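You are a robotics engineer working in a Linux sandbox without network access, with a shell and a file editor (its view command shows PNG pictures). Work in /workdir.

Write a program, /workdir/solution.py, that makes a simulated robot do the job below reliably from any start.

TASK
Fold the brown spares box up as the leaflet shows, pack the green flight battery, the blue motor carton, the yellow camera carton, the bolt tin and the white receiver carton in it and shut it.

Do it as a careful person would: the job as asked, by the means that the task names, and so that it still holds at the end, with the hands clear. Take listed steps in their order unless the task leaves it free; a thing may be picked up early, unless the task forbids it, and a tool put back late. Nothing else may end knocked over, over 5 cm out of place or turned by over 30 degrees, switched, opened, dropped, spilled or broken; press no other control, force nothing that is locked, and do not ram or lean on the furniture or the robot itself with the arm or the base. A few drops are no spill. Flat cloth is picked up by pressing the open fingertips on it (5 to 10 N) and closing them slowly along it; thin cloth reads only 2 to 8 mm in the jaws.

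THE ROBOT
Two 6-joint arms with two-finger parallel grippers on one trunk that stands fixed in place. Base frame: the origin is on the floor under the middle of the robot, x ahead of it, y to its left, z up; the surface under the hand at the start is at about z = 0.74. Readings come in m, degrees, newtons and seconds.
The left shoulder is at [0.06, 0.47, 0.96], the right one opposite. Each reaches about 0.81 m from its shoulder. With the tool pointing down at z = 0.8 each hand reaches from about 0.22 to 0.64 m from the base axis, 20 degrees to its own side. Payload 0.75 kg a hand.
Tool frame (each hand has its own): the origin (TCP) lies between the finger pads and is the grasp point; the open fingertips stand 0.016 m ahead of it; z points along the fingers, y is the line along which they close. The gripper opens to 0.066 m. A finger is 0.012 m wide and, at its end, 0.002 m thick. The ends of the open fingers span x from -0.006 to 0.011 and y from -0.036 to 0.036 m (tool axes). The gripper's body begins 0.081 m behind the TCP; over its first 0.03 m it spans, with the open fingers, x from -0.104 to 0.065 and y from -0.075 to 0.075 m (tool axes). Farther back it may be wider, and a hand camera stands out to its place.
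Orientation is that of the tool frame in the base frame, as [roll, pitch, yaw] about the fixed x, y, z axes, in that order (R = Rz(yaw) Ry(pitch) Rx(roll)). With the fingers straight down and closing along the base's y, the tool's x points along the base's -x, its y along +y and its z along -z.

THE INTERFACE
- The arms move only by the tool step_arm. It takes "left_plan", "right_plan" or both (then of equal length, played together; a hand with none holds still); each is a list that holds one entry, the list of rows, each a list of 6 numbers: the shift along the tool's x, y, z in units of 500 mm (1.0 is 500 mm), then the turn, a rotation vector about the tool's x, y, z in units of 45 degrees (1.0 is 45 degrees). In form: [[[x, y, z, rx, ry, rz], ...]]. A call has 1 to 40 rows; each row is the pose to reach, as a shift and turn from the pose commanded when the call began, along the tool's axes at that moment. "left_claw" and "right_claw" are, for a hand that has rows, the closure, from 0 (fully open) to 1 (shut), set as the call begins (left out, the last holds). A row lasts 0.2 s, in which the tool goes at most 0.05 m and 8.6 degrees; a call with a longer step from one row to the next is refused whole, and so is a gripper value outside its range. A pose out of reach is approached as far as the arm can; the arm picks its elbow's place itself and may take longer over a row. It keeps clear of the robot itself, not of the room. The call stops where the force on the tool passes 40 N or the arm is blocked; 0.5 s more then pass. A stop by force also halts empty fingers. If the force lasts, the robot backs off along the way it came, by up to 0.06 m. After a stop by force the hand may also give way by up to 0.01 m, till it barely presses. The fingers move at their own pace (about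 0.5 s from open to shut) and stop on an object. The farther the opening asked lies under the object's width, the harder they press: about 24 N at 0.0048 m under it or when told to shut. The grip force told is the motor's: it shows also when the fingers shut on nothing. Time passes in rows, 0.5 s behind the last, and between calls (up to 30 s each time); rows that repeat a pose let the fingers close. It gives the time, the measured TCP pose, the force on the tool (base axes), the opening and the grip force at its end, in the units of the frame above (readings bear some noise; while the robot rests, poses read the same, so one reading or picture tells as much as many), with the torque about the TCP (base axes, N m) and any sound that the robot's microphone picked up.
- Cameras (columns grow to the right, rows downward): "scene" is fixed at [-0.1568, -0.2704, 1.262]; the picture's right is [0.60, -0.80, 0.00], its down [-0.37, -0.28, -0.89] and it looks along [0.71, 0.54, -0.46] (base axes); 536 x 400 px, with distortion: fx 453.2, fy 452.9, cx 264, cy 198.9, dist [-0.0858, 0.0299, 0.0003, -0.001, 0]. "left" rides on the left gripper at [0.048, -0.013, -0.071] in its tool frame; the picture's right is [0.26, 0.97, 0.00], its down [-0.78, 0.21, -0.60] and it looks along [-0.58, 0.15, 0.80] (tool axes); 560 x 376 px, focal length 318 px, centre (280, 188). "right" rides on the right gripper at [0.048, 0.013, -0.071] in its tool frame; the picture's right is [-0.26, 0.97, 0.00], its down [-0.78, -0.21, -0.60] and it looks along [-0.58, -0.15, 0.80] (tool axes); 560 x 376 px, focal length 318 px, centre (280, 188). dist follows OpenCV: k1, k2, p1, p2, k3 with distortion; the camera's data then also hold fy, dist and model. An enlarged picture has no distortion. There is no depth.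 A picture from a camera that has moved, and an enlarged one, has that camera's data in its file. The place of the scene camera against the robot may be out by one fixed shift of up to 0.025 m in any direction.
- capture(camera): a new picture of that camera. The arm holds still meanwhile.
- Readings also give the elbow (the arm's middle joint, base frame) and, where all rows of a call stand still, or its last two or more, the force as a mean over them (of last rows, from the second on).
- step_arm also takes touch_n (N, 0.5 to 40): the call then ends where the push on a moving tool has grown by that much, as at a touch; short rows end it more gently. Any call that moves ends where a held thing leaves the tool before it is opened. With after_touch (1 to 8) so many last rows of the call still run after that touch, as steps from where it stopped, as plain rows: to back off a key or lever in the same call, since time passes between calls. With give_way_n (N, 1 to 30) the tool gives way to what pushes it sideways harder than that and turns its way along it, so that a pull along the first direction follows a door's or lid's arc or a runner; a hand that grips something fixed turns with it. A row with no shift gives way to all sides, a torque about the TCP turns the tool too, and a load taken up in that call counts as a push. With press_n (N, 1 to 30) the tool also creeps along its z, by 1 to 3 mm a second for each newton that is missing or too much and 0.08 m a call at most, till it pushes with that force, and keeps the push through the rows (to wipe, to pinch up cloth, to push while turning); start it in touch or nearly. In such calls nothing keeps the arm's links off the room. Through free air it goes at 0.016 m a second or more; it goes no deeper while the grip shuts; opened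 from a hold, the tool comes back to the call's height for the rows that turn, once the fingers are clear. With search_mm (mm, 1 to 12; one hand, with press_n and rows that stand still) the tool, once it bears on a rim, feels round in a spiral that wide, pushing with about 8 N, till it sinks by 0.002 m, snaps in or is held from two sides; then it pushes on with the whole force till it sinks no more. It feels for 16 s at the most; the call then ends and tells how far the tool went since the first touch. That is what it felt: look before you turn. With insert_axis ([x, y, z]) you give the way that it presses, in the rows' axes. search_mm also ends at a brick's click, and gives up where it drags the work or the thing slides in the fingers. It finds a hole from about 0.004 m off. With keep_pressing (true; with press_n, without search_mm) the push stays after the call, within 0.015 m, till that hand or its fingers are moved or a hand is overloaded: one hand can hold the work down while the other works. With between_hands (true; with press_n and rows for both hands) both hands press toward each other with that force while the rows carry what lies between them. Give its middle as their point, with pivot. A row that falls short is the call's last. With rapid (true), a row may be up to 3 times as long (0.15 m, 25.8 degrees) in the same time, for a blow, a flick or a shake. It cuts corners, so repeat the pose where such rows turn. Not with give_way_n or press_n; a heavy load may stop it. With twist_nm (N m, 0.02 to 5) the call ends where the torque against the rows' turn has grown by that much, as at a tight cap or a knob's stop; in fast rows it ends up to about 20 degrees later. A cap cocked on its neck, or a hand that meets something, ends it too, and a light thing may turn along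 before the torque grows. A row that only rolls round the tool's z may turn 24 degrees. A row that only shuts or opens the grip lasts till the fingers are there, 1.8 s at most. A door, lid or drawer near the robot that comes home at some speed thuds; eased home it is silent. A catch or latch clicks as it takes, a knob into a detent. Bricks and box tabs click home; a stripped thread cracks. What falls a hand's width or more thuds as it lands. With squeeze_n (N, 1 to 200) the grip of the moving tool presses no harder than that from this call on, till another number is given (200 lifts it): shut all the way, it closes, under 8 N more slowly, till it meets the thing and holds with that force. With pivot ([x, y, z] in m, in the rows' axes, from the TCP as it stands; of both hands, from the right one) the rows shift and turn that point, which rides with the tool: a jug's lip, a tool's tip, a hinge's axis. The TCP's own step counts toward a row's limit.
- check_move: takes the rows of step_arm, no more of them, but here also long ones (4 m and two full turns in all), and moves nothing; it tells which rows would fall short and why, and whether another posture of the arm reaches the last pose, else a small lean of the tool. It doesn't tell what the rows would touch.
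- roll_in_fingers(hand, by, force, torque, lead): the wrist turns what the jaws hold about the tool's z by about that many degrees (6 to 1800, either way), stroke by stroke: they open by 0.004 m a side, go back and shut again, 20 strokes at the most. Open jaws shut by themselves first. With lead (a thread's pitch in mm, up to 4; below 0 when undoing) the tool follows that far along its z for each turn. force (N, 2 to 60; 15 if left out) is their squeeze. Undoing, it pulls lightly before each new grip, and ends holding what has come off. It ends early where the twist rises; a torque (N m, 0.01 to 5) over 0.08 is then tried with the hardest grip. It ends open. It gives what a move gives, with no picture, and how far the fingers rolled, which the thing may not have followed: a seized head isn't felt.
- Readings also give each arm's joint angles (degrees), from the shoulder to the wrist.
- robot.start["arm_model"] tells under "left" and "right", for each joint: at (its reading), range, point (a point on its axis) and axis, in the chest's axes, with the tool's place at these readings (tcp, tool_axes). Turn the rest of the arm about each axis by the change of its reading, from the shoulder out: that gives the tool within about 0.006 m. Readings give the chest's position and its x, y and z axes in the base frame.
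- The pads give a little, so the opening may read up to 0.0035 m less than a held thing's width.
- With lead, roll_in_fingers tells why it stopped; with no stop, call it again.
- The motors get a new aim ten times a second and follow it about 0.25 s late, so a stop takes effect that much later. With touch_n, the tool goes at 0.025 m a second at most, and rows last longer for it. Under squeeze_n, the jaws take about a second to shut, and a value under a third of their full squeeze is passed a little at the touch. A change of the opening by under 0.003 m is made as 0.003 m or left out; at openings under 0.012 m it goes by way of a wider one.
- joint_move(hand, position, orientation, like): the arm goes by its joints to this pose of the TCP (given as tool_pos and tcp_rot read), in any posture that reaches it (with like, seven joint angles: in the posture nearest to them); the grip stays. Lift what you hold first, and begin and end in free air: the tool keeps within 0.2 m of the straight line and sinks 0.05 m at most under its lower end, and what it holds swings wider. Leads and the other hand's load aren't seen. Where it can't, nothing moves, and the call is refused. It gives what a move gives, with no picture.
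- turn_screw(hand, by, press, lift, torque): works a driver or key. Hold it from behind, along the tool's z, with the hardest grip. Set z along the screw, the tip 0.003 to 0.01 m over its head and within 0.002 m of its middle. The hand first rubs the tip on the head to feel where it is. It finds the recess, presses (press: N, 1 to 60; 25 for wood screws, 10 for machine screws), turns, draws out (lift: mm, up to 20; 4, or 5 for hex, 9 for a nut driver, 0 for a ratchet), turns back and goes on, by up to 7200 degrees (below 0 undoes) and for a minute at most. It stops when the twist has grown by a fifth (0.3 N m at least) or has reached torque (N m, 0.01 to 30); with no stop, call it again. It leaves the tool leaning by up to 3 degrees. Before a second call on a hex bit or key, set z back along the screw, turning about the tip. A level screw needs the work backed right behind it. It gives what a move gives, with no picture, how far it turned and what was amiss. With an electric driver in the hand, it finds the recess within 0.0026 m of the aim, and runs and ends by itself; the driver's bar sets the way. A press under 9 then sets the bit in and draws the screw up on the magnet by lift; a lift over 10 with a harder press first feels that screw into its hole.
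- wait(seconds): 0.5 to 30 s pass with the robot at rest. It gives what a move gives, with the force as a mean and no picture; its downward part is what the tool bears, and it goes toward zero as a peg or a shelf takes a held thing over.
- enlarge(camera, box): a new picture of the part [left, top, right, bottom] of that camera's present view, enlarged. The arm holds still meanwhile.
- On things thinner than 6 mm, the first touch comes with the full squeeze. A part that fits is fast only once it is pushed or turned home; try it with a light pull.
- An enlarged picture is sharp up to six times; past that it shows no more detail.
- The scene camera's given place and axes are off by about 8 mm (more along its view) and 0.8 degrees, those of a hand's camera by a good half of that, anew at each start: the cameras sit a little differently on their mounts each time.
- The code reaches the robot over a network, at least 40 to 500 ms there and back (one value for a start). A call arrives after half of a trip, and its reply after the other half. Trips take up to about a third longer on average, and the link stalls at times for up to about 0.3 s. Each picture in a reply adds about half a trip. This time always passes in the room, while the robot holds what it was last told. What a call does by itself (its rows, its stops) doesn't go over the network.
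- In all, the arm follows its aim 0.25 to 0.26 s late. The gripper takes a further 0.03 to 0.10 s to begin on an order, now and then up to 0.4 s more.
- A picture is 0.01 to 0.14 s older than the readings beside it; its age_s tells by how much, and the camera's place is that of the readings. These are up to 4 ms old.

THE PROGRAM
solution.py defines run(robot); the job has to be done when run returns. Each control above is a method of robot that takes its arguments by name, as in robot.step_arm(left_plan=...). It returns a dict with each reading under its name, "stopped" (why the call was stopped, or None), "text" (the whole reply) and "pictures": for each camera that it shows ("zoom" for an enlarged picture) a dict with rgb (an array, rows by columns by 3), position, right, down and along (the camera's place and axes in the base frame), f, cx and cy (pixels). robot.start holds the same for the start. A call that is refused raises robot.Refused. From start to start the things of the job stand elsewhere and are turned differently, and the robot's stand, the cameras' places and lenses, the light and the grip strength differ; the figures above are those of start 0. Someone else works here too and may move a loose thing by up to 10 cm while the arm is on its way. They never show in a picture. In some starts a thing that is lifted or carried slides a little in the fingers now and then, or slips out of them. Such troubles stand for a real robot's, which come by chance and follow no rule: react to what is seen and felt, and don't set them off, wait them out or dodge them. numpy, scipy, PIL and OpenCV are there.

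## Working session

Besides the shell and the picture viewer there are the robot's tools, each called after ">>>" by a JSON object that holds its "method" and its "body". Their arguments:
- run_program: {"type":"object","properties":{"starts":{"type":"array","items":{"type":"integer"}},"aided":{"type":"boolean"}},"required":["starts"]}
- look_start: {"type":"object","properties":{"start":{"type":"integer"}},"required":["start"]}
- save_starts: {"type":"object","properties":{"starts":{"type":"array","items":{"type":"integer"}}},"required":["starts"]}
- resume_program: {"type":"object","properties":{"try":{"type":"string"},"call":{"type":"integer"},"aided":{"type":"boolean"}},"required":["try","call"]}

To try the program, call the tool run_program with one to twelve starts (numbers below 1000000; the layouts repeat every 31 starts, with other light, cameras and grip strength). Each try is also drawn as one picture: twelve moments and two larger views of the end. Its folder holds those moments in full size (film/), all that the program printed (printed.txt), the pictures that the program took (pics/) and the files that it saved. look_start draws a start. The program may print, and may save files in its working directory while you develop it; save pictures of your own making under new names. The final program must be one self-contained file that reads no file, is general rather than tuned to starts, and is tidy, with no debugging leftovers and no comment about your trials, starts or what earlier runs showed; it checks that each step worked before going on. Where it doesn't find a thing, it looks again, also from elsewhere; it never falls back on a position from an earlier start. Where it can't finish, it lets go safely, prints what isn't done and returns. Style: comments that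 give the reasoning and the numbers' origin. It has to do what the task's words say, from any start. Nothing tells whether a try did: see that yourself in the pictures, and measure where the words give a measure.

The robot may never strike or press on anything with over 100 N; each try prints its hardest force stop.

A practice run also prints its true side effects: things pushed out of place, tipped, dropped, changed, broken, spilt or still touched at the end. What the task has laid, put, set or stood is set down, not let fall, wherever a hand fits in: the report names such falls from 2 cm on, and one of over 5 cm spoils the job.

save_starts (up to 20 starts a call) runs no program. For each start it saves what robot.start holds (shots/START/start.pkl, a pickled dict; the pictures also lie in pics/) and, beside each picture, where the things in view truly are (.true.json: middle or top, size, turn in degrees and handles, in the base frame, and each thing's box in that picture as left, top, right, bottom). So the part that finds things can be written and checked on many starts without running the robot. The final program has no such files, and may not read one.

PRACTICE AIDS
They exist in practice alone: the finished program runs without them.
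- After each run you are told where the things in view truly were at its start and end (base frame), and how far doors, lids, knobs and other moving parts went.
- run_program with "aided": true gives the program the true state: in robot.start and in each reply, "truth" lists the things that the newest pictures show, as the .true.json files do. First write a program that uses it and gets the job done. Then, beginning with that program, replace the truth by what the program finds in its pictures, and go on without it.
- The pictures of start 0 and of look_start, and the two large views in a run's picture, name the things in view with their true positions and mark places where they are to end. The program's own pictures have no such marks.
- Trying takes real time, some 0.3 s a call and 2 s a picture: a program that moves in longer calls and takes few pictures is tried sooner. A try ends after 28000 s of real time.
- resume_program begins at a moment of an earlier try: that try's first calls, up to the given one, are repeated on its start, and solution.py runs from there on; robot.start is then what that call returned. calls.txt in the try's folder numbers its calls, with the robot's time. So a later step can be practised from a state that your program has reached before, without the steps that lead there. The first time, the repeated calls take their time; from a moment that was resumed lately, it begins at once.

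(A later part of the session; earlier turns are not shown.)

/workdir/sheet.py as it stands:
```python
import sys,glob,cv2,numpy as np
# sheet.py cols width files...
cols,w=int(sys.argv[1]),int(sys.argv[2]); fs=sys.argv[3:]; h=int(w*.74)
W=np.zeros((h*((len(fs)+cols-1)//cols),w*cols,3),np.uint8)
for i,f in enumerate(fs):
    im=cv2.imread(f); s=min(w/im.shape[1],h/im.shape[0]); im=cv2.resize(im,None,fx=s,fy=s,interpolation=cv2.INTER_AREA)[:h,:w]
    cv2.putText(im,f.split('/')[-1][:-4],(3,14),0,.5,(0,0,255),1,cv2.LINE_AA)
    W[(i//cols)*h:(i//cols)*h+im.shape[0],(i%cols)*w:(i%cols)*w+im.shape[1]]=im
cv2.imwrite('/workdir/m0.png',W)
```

```bash
cd /workdir; for s in 0 3; do echo == $s; W=130 ./lg 090 $s | tail -22; done; for s in 9 12; do echo == $s; W=130 ./lg 090 $s | grep -v spot | head -14; done
```

```text
== 0
 51 108s spot white 0.62 e [-173.5 -152.8 -6. ] 4 @[618. -67. 756.]
 51 108s spot white 0.65 e [-169.5 -155.8 -6. ] 4 @[618. -67. 756.]
 55 115s spot white 0.47 e [ 34.5 -308.8 -6. ] -11 @[618. -67. 756.]
 55 115s spot white 0.51 e [ -62.5 -283.8 -6. ] -20 @[618. -67. 756.]
 55 115s spot white 0.53 e [ -57.5 -281.8 -6. ] -20 @[618. -67. 756.]
 61 128s spot white 0.46 e [-104.5 -121.8 0. ] -2 @[618. -67. 756.]
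 61 128s spot white 0.56 e [-104.5 -116.8 0. ] -26 @[618. -67. 756.]
 61 128s spot white 0.55 e [-109.5 -112.8 0. ] -26 @[618. -67. 756.]
 65 135s spot white 0.58 e [-299.5 317.2 0. ] -2 @[618. -67. 756.]
 65 135s spot white 0.61 e [-303.5 317.2 0. ] -2 @[618. -67. 756.]
 65 135s spot white 0.60 e [-301.5 318.2 0. ] 1 @[618. -67. 756.]
 71 147s spot white 0.57 e [-299.5 320.2 0. ] 1 @[618. -67. 756.]
 71 147s spot white 0.60 e [-304.5 322.2 0. ] 1 @[618. -67. 756.]
 71 147s spot white 0.60 e [-298.5 325.2 0. ] -2 @[618. -67. 756.]
 75 154s spot white 0.00 
 75 154s spot white 0.00 e [ 41.5 316.2 -6. ] 13 @[618. -67. 756.]
 75 154s spot white 0.00 e [ 43.5 316.2 -6. ] -26 @[618. -67. 756.]
 79 162s spot white 0.66 e [-299.5 617.2 -6. ] -2 @[618. -67. 756.]
 79 162s spot white 0.66 e [-303.5 552.2 -6. ] 1 @[618. -67. 756.]
 79 162s spot white 0.62 e [-302.5 565.2 -6. ] 1 @[618. -67. 756.]
GAVE UP the white receiver carton could not be found

== 3
 51 119s spot white 0.51 e [-317.5 -83.4 -6. ] -6 @[ 627. -177. 756.]
 51 119s spot white 0.49 e [-314.5 -79.4 -6. ] -36 @[ 627. -177. 756.]
 55 127s spot white 0.00 
 55 127s spot white 0.00 
 55 127s spot white 0.00 
 59 135s spot white 0.00 e [-230.5 65.6 0. ] -9 @[ 627. -177. 756.]
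 59 135s spot white 0.00 e [-233.5 59.6 0. ] -9 @[ 627. -177. 756.]
 59 135s spot white 0.00 e [-221.5 -4.4 -6. ] 21 @[ 627. -177. 756.]
 66 151s spot white 0.00 e [-367.5 375.6 -6. ] -9 @[ 627. -177. 756.]
 66 151s spot white 0.00 e [-367.5 375.6 -6. ] -9 @[ 627. -177. 756.]
 66 151s spot white 0.00 e [-367.5 375.6 -6. ] -9 @[ 627. -177. 756.]
 74 168s spot white 0.16 e [-267.5 596.6 0. ] 39 @[ 627. -177. 756.]
 74 168s spot white 0.22 e [-264.5 603.6 0. ] 42 @[ 627. -177. 756.]
 74 168s spot white 0.27 e [-261.5 596.6 -6. ] 24 @[ 627. -177. 756.]
 78 174s spot white 0.60 e [-308.5 732.6 -6. ] -3 @[ 627. -177. 756.]
 78 174s spot white 0.00 
 78 174s spot white 0.57 e [-310.5 735.6 -6. ] 0 @[ 627. -177. 756.]
 82 182s spot white 0.00 
 82 182s spot white 0.40 e [-240.5 600.6 0. ] 33 @[ 627. -177. 756.]
 82 182s spot white 0.55 e [-240.5 608.6 0. ] 18 @[ 627. -177. 756.]
GAVE UP the bolt tin and the white receiver carton could not be found

== 9
cal [7, 7] 0.56 [ 5.6 -2.4 1.7]

CK 1 50 114s
 best work at the left side -3 1 20 0
 54 119s fit 0.93 e 1,1,-0.1 @380,356,178
 TXT 63 left hand out of reach, approached as far as the arm can: row 3 (row 3: the arm would meet the robot's body; short by 0.01
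 PRINT fold the right side up: a pose was out of reach
 WITHDRAW left Stopped('a pose was out of reach')
 70 143s fit 0.96 e 0,0,-0.1 @380,357,178 RS -1/0
 TXT 79 left hand out of reach, approached as far as the arm can: row 3 (row 3: the arm would meet the robot's body; short by 0.01
 PRINT fold the right side up: a pose was out of reach
 WITHDRAW left Stopped('a pose was out of reach')
 86 166s fit 0.96 e -0,-1,-0.1 @381,356,178 RS -2/0
 TXT 95 left hand out of reach, approached as far as the arm can: row 3 (row 3: the arm would meet the robot's body; short by 0.01
== 12
cal [7, 7] 0.95 [-3.5 7.5 -1. ]

CK 1 48 114s
 best work at the left side -11 1 10 0
 52 120s fit 0.87 e -0,0,-0.1 @442,233,173
 STOP 56 row 1 (left hand):  43 N 
 PRINT fold the right side up: row 1 (left hand):  43 N (the read
 WITHDRAW left Stopped('row 1 (left hand):  43 N 
 63 138s fit 0.97 e 1,0,-0.5 @451,231,172 RS -1/-0
 best work at the right side 1 1 0 0
 STOP 66 row 7 (left hand):  40 N 
 PRINT fold the right side up: row 7 (left hand):  40 N (the read
 WITHDRAW left Stopped('row 7 (left hand):  40 N 
 73 155s fit 0.99 e 1,0,-0.5 @462,226,171 RS 0/-0
```

```bash
cd /workdir && sed -n 31,100p src/goods.py; W=130 ./dt 090 0 | sed -n 1,16p; W=130 ./dt 090 3 | sed -n 1,22p;  python3 sheet.py 4 330 $(ls runs/090_start0/pics/*right.png | sed -n 9,16p) $(ls runs/090_start3/pics/*right.png | sed -n 9,16p)
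```

```text
def is_round(name, size):
    return name == TIN and size[0] == size[1]


def paint(shot, hue):
    """1 where a picture has this hue; for None, where it is grey and brighter than the table, as
    the tops of the tin (1.3 to 1.5 times) and of the white carton (1.6) are."""
    if hue is None:
        light, brown, tint = colours(shot)
        return np.float32(np.clip((light - 1.1) / 0.16, 0, 1) * (np.abs(brown) < 0.05) * (np.abs(tint) < 0.06))
    h, s, v = cv2.split(cv2.cvtColor(np.float32(cv2.GaussianBlur(shot["rgb"], (3, 3), 0)), cv2.COLOR_RGB2HSV))
    return np.float32((h > hue[0]) & (h < hue[1]) & (s > hue[2]) & (v > 50))


def match(shot, name, size, foot, around, reach, cell, headings):
    """Lay the picture on a level plane through the thing and slide its outline over that, up to
    'reach' from 'around'. A coloured thing shows its sides too, a bright one only its top.
    Returns the share of the outline that is filled, less that of a rim round it, and the place."""
    hue, half = GOODS[name][1], int(0.07 / cell)
    steps = np.arange(-int(reach / cell) - half, int(reach / cell) + half + 1) * cell
    level = foot + size[2] * (1 if hue is None else 0.5)
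    plane = np.dstack(np.meshgrid(around[0] + steps, around[1] + steps, level, indexing="ij"))
    points = apply(inv(shot["pose"]), plane)
    uv = pixels(shot, points)
    seen = in_view(shot, uv) & (points[..., 2] > 0.05)

    def disc(diameter):
        return cv2.getStructuringElement(cv2.MORPH_ELLIPSE, (int(diameter / cell) | 1,) * 2)

    # The print leaves holes and notches in the paint; the hull of each small patch is free of them.
    image = sample(paint(shot, hue) * shot["open"], uv) * seen
    image = cv2.morphologyEx(np.uint8(image > 0.35), cv2.MORPH_CLOSE, disc(0.008))
    for patch in cv2.findContours(image, cv2.RETR_EXTERNAL, cv2.CHAIN_APPROX_SIMPLE)[0]:
        if cv2.minEnclosingCircle(patch)[1] * cell < 0.06:
            cv2.fillConvexPoly(image, cv2.convexHull(patch), 1)
    eye = shot["pose"][:3, 3] - np.r_[around[:2], level]
    circle = is_round(name, size)
    angles = np.radians(range(0, 360, 10) if circle else range(45, 360, 90))
    outline = np.c_[np.cos(angles), np.sin(angles)] * size[:2] / (2 if circle else np.sqrt(2))
    found = []
    for heading in headings[:1] if circle else headings:
        corners = outline @ spin(2, heading)[:2, :2].T
        shown = [eye[:2] + (corners - eye[:2]) * eye[2] / (eye[2] - k * (foot + size[2] - level)) for k in (-1, 1)]
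        cells = np.vstack(shown)[:, ::-1] / cell + half
        inside = cv2.fillConvexPoly(np.zeros((2 * half + 1,) * 2, np.uint8), cv2.convexHull(np.int32(cells * 16)), 1, shift=4)
        rim = cv2.dilate(inside, disc(0.014)) - inside
        fits = cv2.matchTemplate(np.float32(image), np.float32(inside / inside.sum() - rim / rim.sum()), cv2.TM_CCORR)
        found.append((fits.max(), heading, np.unravel_index(fits.argmax(), fits.shape)))
    share, heading, (i, j) = max(found)
    return share, on_table(*plane[i + half, j + half, :2], heading, foot)


def spot(shot, name, size, table, around, reach):
    """How well the thing fits anywhere within 'reach' of 'around', and the thing as it lies there."""
    _, place = match(shot, name, size, table, around, reach, 3 * MM, np.radians(range(0, 180, 15)))
    angles = np.radians(range(0, 360, 10))
    ring = apply(place, np.c_[np.cos(angles), np.sin(angles), 0 * angles] * (size / 2 + 0.012))
    foot = table + BOARD * ((sample(evidence(shot), pixels(shot, apply(inv(shot["pose"]), ring))[None]) > 0.5).mean() > 0.3)
    share, place = match(shot, name, size, foot, place[:3, 3], 0.012, MM, np.radians(range(0, 180, 3)))
    for other, (its_size, hue) in GOODS.items():  # the tin and the white carton differ in shape only
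        if hue == GOODS[name][1] and other != name:
            if match(shot, other, np.array(its_size) * MM, foot, place[:3, 3], 0.008, MM, np.radians(range(0, 180, 6)))[0] > share:
                return 0.0, None
    return share, Block(place, size)
cal [7, 7] 0.44 [1.6 3.2 0.6]
 35 82s spot green 0.25 e [-13.5 -25. 0.] 7 @[514. -94. 760.]
 35 82s spot blue 0.76 e [0.5 -1.3 0.] 0 @[384. -93. 759.]
 37 85s spot blue 0.98 e [0.5 -2.3 0.] 0 @[384. -93. 759.]
 37 85s spot yellow 0.93 e [0.6 -2.2 0.] 0 @[454. -137. 759.]
 39 88s spot yellow 0.95 e [1.6 -2.2 0.] 0 @[454. -137. 759.]
 39 88s spot bolt 0.00 
 39 88s spot white 0.56 e [-169.5 -158.8 -6.] -5 @[618. -67. 756.]
 41 92s spot white 0.55 e [-174.5 -154.8 -6.] -14 @[618. -67. 756.]
 41 92s spot white 0.63 e [-173.5 -153.8 -6.] 4 @[618. -67. 756.]
 41 92s spot white 0.65 e [-169.5 -154.8 -6.] 7 @[618. -67. 756.]
 43 95s spot green 0.87 e [2.5 -2. 0.] 1 @[514. -94. 760.]
 45 98s spot green 0.90 e [1.5 -2. 0.] 1 @[514. -94. 760.]
 45 98s spot bolt 0.90 e [0.6 -2.9 0.] -5 @[580. -135. 756.]
 47 101s spot bolt 0.89 e [0.6 -1.9 0.] -5 @[580. -135. 756.]
 47 101s spot white 0.00 
cal [7, 7] 0.47 [-0.3 1.2 0.5]
 35 90s spot green 0.78 e [-5.9 1.4 0.] 6 @[527. -215. 760.]
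 37 94s spot green 0.87 e [-4.9 2.4 0.] 0 @[527. -215. 760.]
 37 94s spot green 0.77 e [-3.9 1.4 0.] 0 @[527. -215. 760.]
 37 94s spot green 0.67 e [-7.9 7.4 0.] 3 @[527. -215. 760.]
 37 94s spot blue 0.92 e [-3. -0.4 0.] -1 @[397. -230. 759.]
 39 98s spot blue 0.95 e [-3. -1.4 0.] -1 @[397. -230. 759.]
 39 98s spot yellow 0.82 e [-3.3 -1.1 0.] -1 @[472. -266. 759.]
 41 102s spot yellow 0.96 e [-3.3 -1.1 0.] -1 @[472. -266. 759.]
 41 102s spot bolt 0.00 
 41 102s spot white 0.75 e [-113.5 -151.4 -6.] -21 @[627. -177. 756.]
 43 105s spot white 0.00 e [-160.5 -100.4 0.] 24 @[627. -177. 756.]
 43 105s spot white 0.00 
 43 105s spot white 0.42 e [-173.5 -196.4 -6.] -15 @[627. -177. 756.]
 45 109s spot bolt 0.00 
 45 109s spot white 0.75 e [-40.5 -73.4 0.] 0 @[627. -177. 756.]
 47 112s spot white 0.00 
 47 112s spot white 0.00 
 47 112s spot white 0.00 
 49 117s spot bolt 0.00 
 49 117s spot white 0.60 e [-309.5 -81.4 -6.] -6 @[627. -177. 756.]
 51 119s spot white 0.47 e [-312.5 -91.4 -6.] -6 @[627. -177. 756.]
```

View /workdir/m0.png

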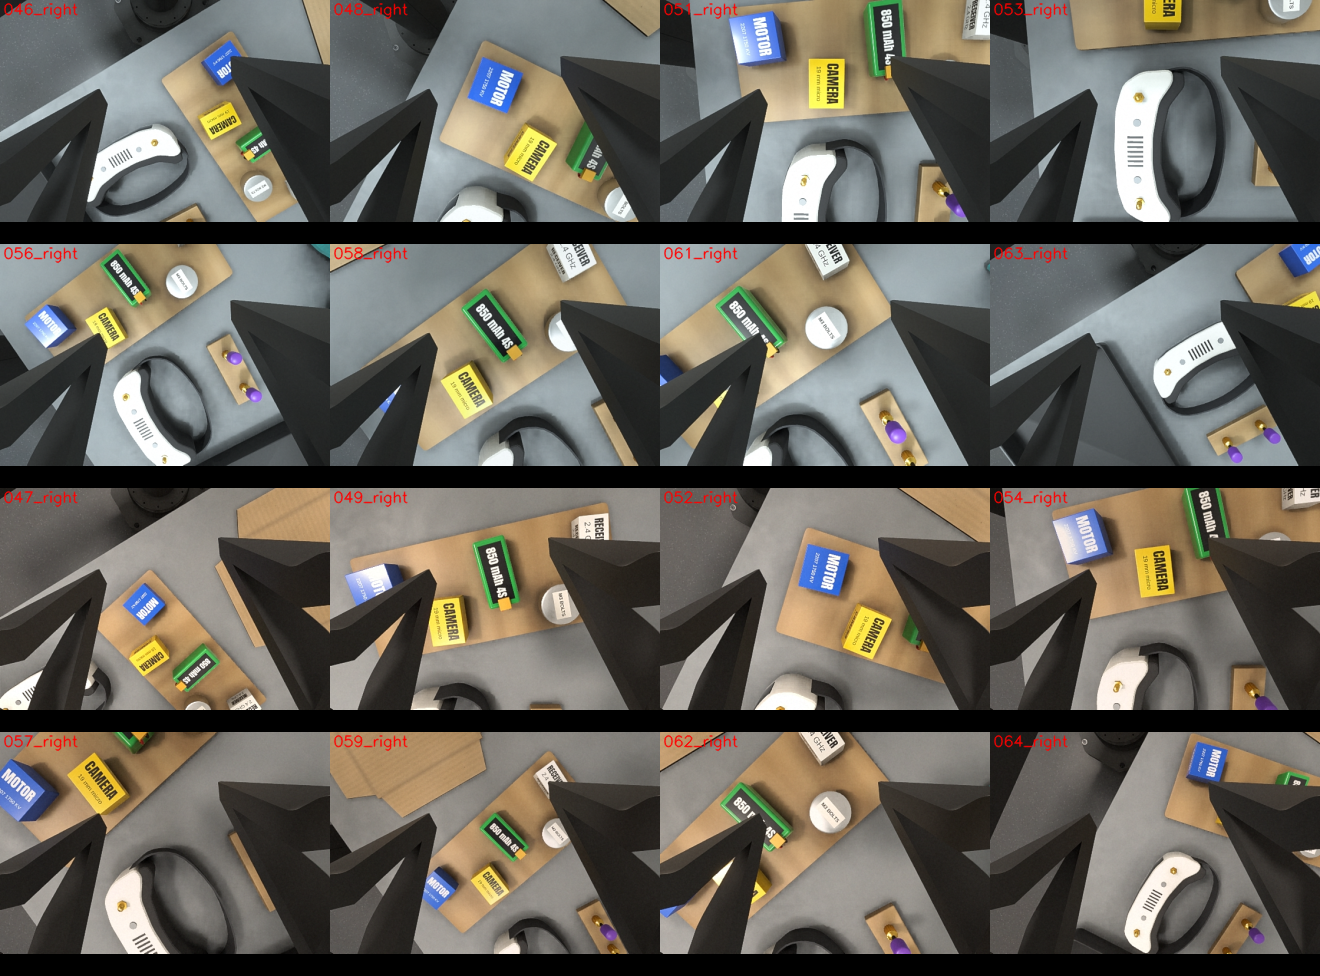

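```bash
cd /workdir && W=170 ./dt 090 9 | awk '/CK 1/{f=1} f' | sed -n 2,16p | cut -c1-150; grep -h -m1 "TXT" runs/090_start9/log.txt | cut -c100-; echo; W=170 ./dt 090 12 | awk '/CK 1/{f=1} f' | sed -n 2,26p | cut -c1-150; for s in 1 28; do W=170 ./dt 090 $s | awk '/CK 1/{f=1} f' | sed -n 2,6p | cut -c1-130; done
```

```text
 best work at the left side -3 1 20 0
 best work at the right side 4 -1 0 0
 54 119s fit 0.93 e 1,1,-0.1 @380,356,178
 best work at the right side 4 -1 0 0
 55 123s l swing<travel [88.7 -0.5 41.8] [154.7 -0.5 41.5] w=66.0 g=0 F=[-0. 1. 4.] | @375,359,1,179
 56 124s l __init__ [90.1 0.2 9.2] [156.1 -0. 9.1] w=66.0 g=0 F=[-1. 0. 6.] | @375,359,1,179
 57 126s l bear<__init__ [62. 0.7 6.8] [127.9 0.5 2.4] w=66.0 g=0 F=[7. -2. 13.] | @375,359,2,179
 58 127s l bear<__init__ [61.1 0.3 6.4] [126.9 0.3 1.9] w=66.0 g=1 F=[5. -1. 25.] | RS=-3 @374,359,5,179
 59 128s l go [61.9 -0.3 8.6] [127.9 -0.5 8.6] w=66.0 g=0 F=[4. -1. -3.] | @375,359,2,179
 60 129s l go [88.1 0. 9.] [154.1 0.1 9.2] w=66.0 g=0 F=[-7. 3. -7.] | @375,359,2,179
 61 130s l bear<__init__ [87.7 0.7 2.6] [153.5 0.7 5.] w=65.8 g=0 F=[6. -2. 9.] | @375,359,1,179
 62 131s l bear<__init__ [87.5 -0.3 2.4] [152.5 -0.2 4.7] w=65.0 g=0 F=[5. -2. 20.] | @375,358,1,179
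 TXT 63 left hand out of reach, approached as far as the arm can: row 3 (row 3: the arm would meet the robot's body; short by 0.011 m and 1.0 degrees)
 63 132s l bear<__init__ [87.9 0.6 4.4] [153.8 0.4 2.] w=66.0 g=0 F=[-10. 2. -8.] | @375,359,1,179
 PRINT fold the right side up: a pose was out of reach
t the robot's body; short by 0.011 m and 1.0 degrees)

 best work at the left side -11 1 10 0
 best work at the right side 3 1 0 0
 52 120s fit 0.87 e -0,0,-0.1 @442,233,173
 best work at the right side 3 1 0 0
 53 124s l swing<travel [154.1 1.2 42.2] [88.1 1.5 42.2] w=66.0 g=0 F=[-2. 0. 5.] | @445,226,1,173
 54 126s l __init__ [154.4 -0.1 9.1] [88.4 -0.1 9.] w=66.0 g=0 F=[-2. 1. 4.] | @445,226,1,173
 55 128s l bear<__init__ [147.7 0.1 5.7] [81.8 -0.6 8.8] w=66.0 g=0 F=[24. -8. 28.] | @456,223,2,172
 STOP 56 row 1 (left hand):  43 N 
 56 129s l bear<__init__ [147.9 0.4 5.9] [81.9 0.4 9.] w=66.0 g=0 F=[-1. 2. 6.] | @456,223,2,172
 PRINT fold the right side up: row 1 (left hand):  43 N (the read
 57 130s l withdraw [148.9 0. 7.] [82.9 -0. 9.7] w=66.0 g=0 F=[-3. 2. -8.] | @456,223,2,172
 58 132s l withdraw [149.6 -0.1 94.6] [83.6 -0.5 97.4] w=66.0 g=0 F=[2. -2. -8.] | @456,223,2,172
 WITHDRAW left Stopped('row 1 (left hand):  43 N 
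 63 138s fit 0.97 e 1,0,-0.5 @451,231,172 RS -1/-0
 best work at the right side 1 1 0 0
 64 142s l swing<travel [155.3 -1.1 40.9] [89.3 -0.5 40.6] w=66.0 g=0 F=[-1. 1. 5.] | @456,223,2,172
 65 143s l __init__ [157.2 -2.5 9.2] [91.5 -1.8 8.8] w=65.7 g=0 F=[2. -2. 8.] | @456,223,1,172
 STOP 66 row 7 (left hand):  40 N 
 66 146s l bear<__init__ [147.6 -1.5 6.] [81.6 -1.6 9.1] w=66.0 g=0 F=[-2. 2. 7.] | @466,219,2,171
 PRINT fold the right side up: row 7 (left hand):  40 N (the read
 67 147s l withdraw [148.5 -1.5 7.6] [82.6 -1.5 10.3] w=66.0 g=0 F=[-3. 3. -7.] | @466,219,2,171
 68 149s l withdraw [149.1 -2.2 95.1] [83.2 -2.3 98.] w=66.0 g=0 F=[2. -1. -7.] | @466,219,2,171
 WITHDRAW left Stopped('row 7 (left hand):  40 N 
 73 155s fit 0.99 e 1,0,-0.5 @462,226,171 RS 0/-0
 best work at the right side -1 1 0 0
 best work at the left side -2 1 10 -25
 best work at the right side 10 -1 0 0
 52 116s fit 0.96 e -1,-1,0.1 @392,273,166
 best work at the right side 10 -1 0 0
 53 121s l swing<travel [87.9 -0.3 41.1] [153.9 -0.3 41.3] w=66.0 g=0 F=[-3. 1. 5.] | @386,277,1,167
 best work at the left side 1 1 10 0
 best work at the right side 10 1 0 0
 52 116s fit 1.02 e 0,1,-0.1 @403,267,179
 best work at the right side 10 1 0 0
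 53 120s l swing<travel [154.1 1. 42.8] [88.2 1.2 42.9] w=65.9 g=0 F=[-1. 2. 5.] | @400,272,1,179
```

```bash
cd /workdir && cat src/see.py | sed -n 85,164p; W=130 ./lg 090 22 | awk '/CK 5/{f=1} f' | head -30
```

```text
def card_edges(shot, view, points, along, outward, reach):
    """Where card gives way to something grey that is not a dark finger in front of it."""
    light, brown = layers(shot)
    uv, n = normals(shot, view, points, along, outward)
    hits, fall = steepest_fall(brown, uv, n, reach)
    inner, outer = sample(light, hits[:, None] + np.array([-3, 3])[:, None] * n[:, None]).T
    keep = (fall > 0.05) & in_view(shot, hits) & (outer > 0.45 * inner) & (apply(view, points)[:, 2] > 0.03)
    return Edges(shot, points, n, hits, keep)


def blank_edges(shot, view, reach):
    points, along = rim_points(OUTLINE)
    outward = np.cross(along, Z)
    # Where the cut face is in view, the outline is its lower edge.
    points[:, 2] = np.where(((inv(view)[:3, 3] - points) * outward).sum(1) > 0, 0, CARD)
    return card_edges(shot, view, points, along, outward, reach)


def fit_view(find, shot, view, reaches, doubt=(0.05, 0.1)):
    """Refine the pose of a model in the camera's axes, in ever narrower searches. 'doubt' is
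    how far (m, radians) it may go for the cost of one pixel."""
    for reach in reaches:
        edges = find(shot, view, reach)
        x = least_squares(lambda x: np.r_[edges.misfit(nudge(x) @ view), x / np.repeat(doubt, 3)],
                          np.zeros(6), loss="cauchy", f_scale=max(0.4, reach / 8), x_scale=0.01, max_nfev=25).x
        view = nudge(x) @ view
    return view, find(shot, view, reaches[-1])


def calibrate(shots, blank):
    """Find each arm's zero errors and camera seat, and the blank's place, from pictures
    {arm: [shot]} that show the flat blank beyond the open fingers. Returns the blank's pose
    and the median misfit in pixels."""
    seen = {}
    for arm, series in shots.items():
        bright = dict(series[0], rgb=np.percentile([s["rgb"] for s in series], 75, axis=0))
        bright.pop("light", None)
        starts = [pose(p=(x, y, 0)) @ inv(arm.mount) for x in (-0.006, 0.006) for y in (-0.006, 0.006)]
        fits = [fit_view(finger_edges, bright, v, (20, 10, 5, 2), (0.01, 0.003)) for v in starts]
        tips = max(fits, key=lambda f: (np.abs(f[1].misfit(f[0])) < 0.7).sum())[1]
        views = []
        for shot in series:
            view, edges = fit_view(blank_edges, shot, inv(shot["pose"]) @ shot["blank"], (20, 10, 5, 3))
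            if (np.abs(edges.misfit(view)) < 0.7).sum() > 50:
                views.append((edges, view))
        seen[arm] = tips, views
    # The spreads are those of the robot's data sheet: wrist zeros 2 degrees, camera seat 4 mm and
    # 0.4 degrees. A picture's own pose may be off by 0.7 mm and 0.12 degrees (play in the gears).
    spread = np.r_[np.radians([0.6, 0.6, 0.6, 2, 2, 2]), [4 * MM] * 3, np.radians([0.45] * 3), [1 * MM] * 3]
    play = np.r_[[0.7 * MM] * 3, np.radians([0.12] * 3)]
    base = np.r_[blank[:2, 3], np.arctan2(blank[1, 0], blank[0, 0]), blank[2, 3]]

    def whitened(edges, view):
        """The edges' own best view and the matrix that weighs a step from it."""
        fit = least_squares(lambda x: edges.misfit(nudge(x) @ view), np.zeros(6), loss="cauchy", f_scale=0.4, x_scale=0.01)
        info = fit.jac.T @ fit.jac / 0.6 ** 2 + np.eye(6)
        return nudge(fit.x) @ view, np.linalg.cholesky(np.linalg.inv(np.linalg.inv(info) + np.diag(play ** 2))).T

    measured = {arm: [(e.shot["q"], *whitened(e, view)) for e, view in views]
                for arm, (_, views) in seen.items()}

    def unpack(x):
        for i, arm in enumerate(seen):
            v = x[4 + 15 * i:19 + 15 * i] * spread
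            arm.zero, arm.seat = v[:6], pose(p=v[12:])
            arm.mount = pose(p=v[6:9]) @ arm.told_mount @ nudge(np.r_[0, 0, 0, v[9:12]])
        return on_table(*(base + x[:4] * [0.03, 0.03, 0.1, 0.002]))

    def misfit(x):
        B, out = unpack(x), [x]
        for arm, (tips, _) in seen.items():
            out.append(tips.misfit(inv(arm.mount)) / 1.0)
            for q, view, weight in measured[arm]:
                D = inv(arm.true(q) @ arm.mount) @ B @ inv(view)
                out.append(weight @ np.r_[D[:3, 3], rotvec(D[:3, :3])])
        return np.concatenate(out)

    fit = least_squares(misfit, np.zeros(4 + 15 * len(seen)), loss="soft_l1", f_scale=2)
    return unpack(fit.x), {arm: len(m) for arm, m in measured.items()}, np.sqrt(np.mean(fit.fun ** 2))
CK 5 728 1316s
 731 1322s spot blue 0.95 e [ 1.6 -1.5 0. ] 1 @[ 361. -277. 759.]
 hover 0.93 [0. 0.]
 746 1355s carried motor False in box [ 2. 372. 13.] yaw 6
 749 1364s spot blue 0.96 e [ 2.5 -0.4 0. ] 1 @[364. -23. 753.]
 hover 0.65 [-2. 0.]
 763 1391s carried motor True in box [-49. -28. 16.] yaw 0
 767 1399s fit 0.96 e -0,0,0.8 @412,342,173
 769 1402s spot blue 0.97 e [0.2 0.5 3. ] 1 @[463. 368. 756.]
 771 1408s spot yellow 0.67 e [ 2.2 -0.6 0. ] -2 @[ 432. -319. 759.]
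 771 1408s spot yellow 0.78 e [6.2 2.4 0. ] -5 @[ 432. -319. 759.]
 771 1408s spot yellow 0.88 e [6.2 1.4 0. ] 1 @[ 432. -319. 759.]
 hover 0.85 [ -6. -10.]
 PRINT pack the yellow camera carton: it is no longer where it was
 WITHDRAW left Trouble('it is no longer where it was')
 WITHDRAW right Trouble('it is no longer where it was')
 780 1428s spot yellow 0.68 e [5.2 1.4 0. ] -11 @[ 432. -319. 759.]
 780 1428s spot yellow 0.79 e [ 6.2 -1.6 0. ] 1 @[ 432. -319. 759.]
 780 1428s spot yellow 0.89 e [5.2 3.4 0. ] -2 @[ 432. -319. 759.]
 hover 0.81 [ -6. -12.]
 PRINT pack the yellow camera carton: it is no longer where it was
 WITHDRAW right Trouble('it is no longer where it was')
 787 1443s spot yellow 0.68 e [ 3.2 -0.6 0. ] -2 @[ 432. -319. 759.]
 787 1443s spot yellow 0.77 e [7.2 2.4 0. ] -5 @[ 432. -319. 759.]
 787 1443s spot yellow 0.89 e [7.2 1.4 0. ] -5 @[ 432. -319. 759.]
 hover 0.82 [ -8. -10.]
 PRINT pack the yellow camera carton: it is no longer where it was
 WITHDRAW right Trouble('it is no longer where it was')
 794 1457s spot yellow 0.65 e [5.2 2.4 0. ] 7 @[ 432. -319. 759.]
 794 1457s spot yellow 0.79 e [ 7.2 -2.6 0. ] -2 @[ 432. -319. 759.]
```

```bash
cd /workdir && wc -l src/*.py && ls runs | tail -15
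```

```text
   278 src/arm.py
   201 src/bench.py
    56 src/blank.py
    74 src/box.py
   498 src/fold.py
    94 src/goods.py
   134 src/kin.py
    34 src/lens.py
    65 src/main.py
   154 src/pack.py
   164 src/see.py
    95 src/shut.py
    64 src/survey.py
   154 src/track.py
  2065 total
087_start24
088_start20
088_start26
088_start7
089_start20
090_start0
090_start1
090_start12
090_start16
090_start20
090_start22
090_start28
090_start3
090_start5
090_start9
```

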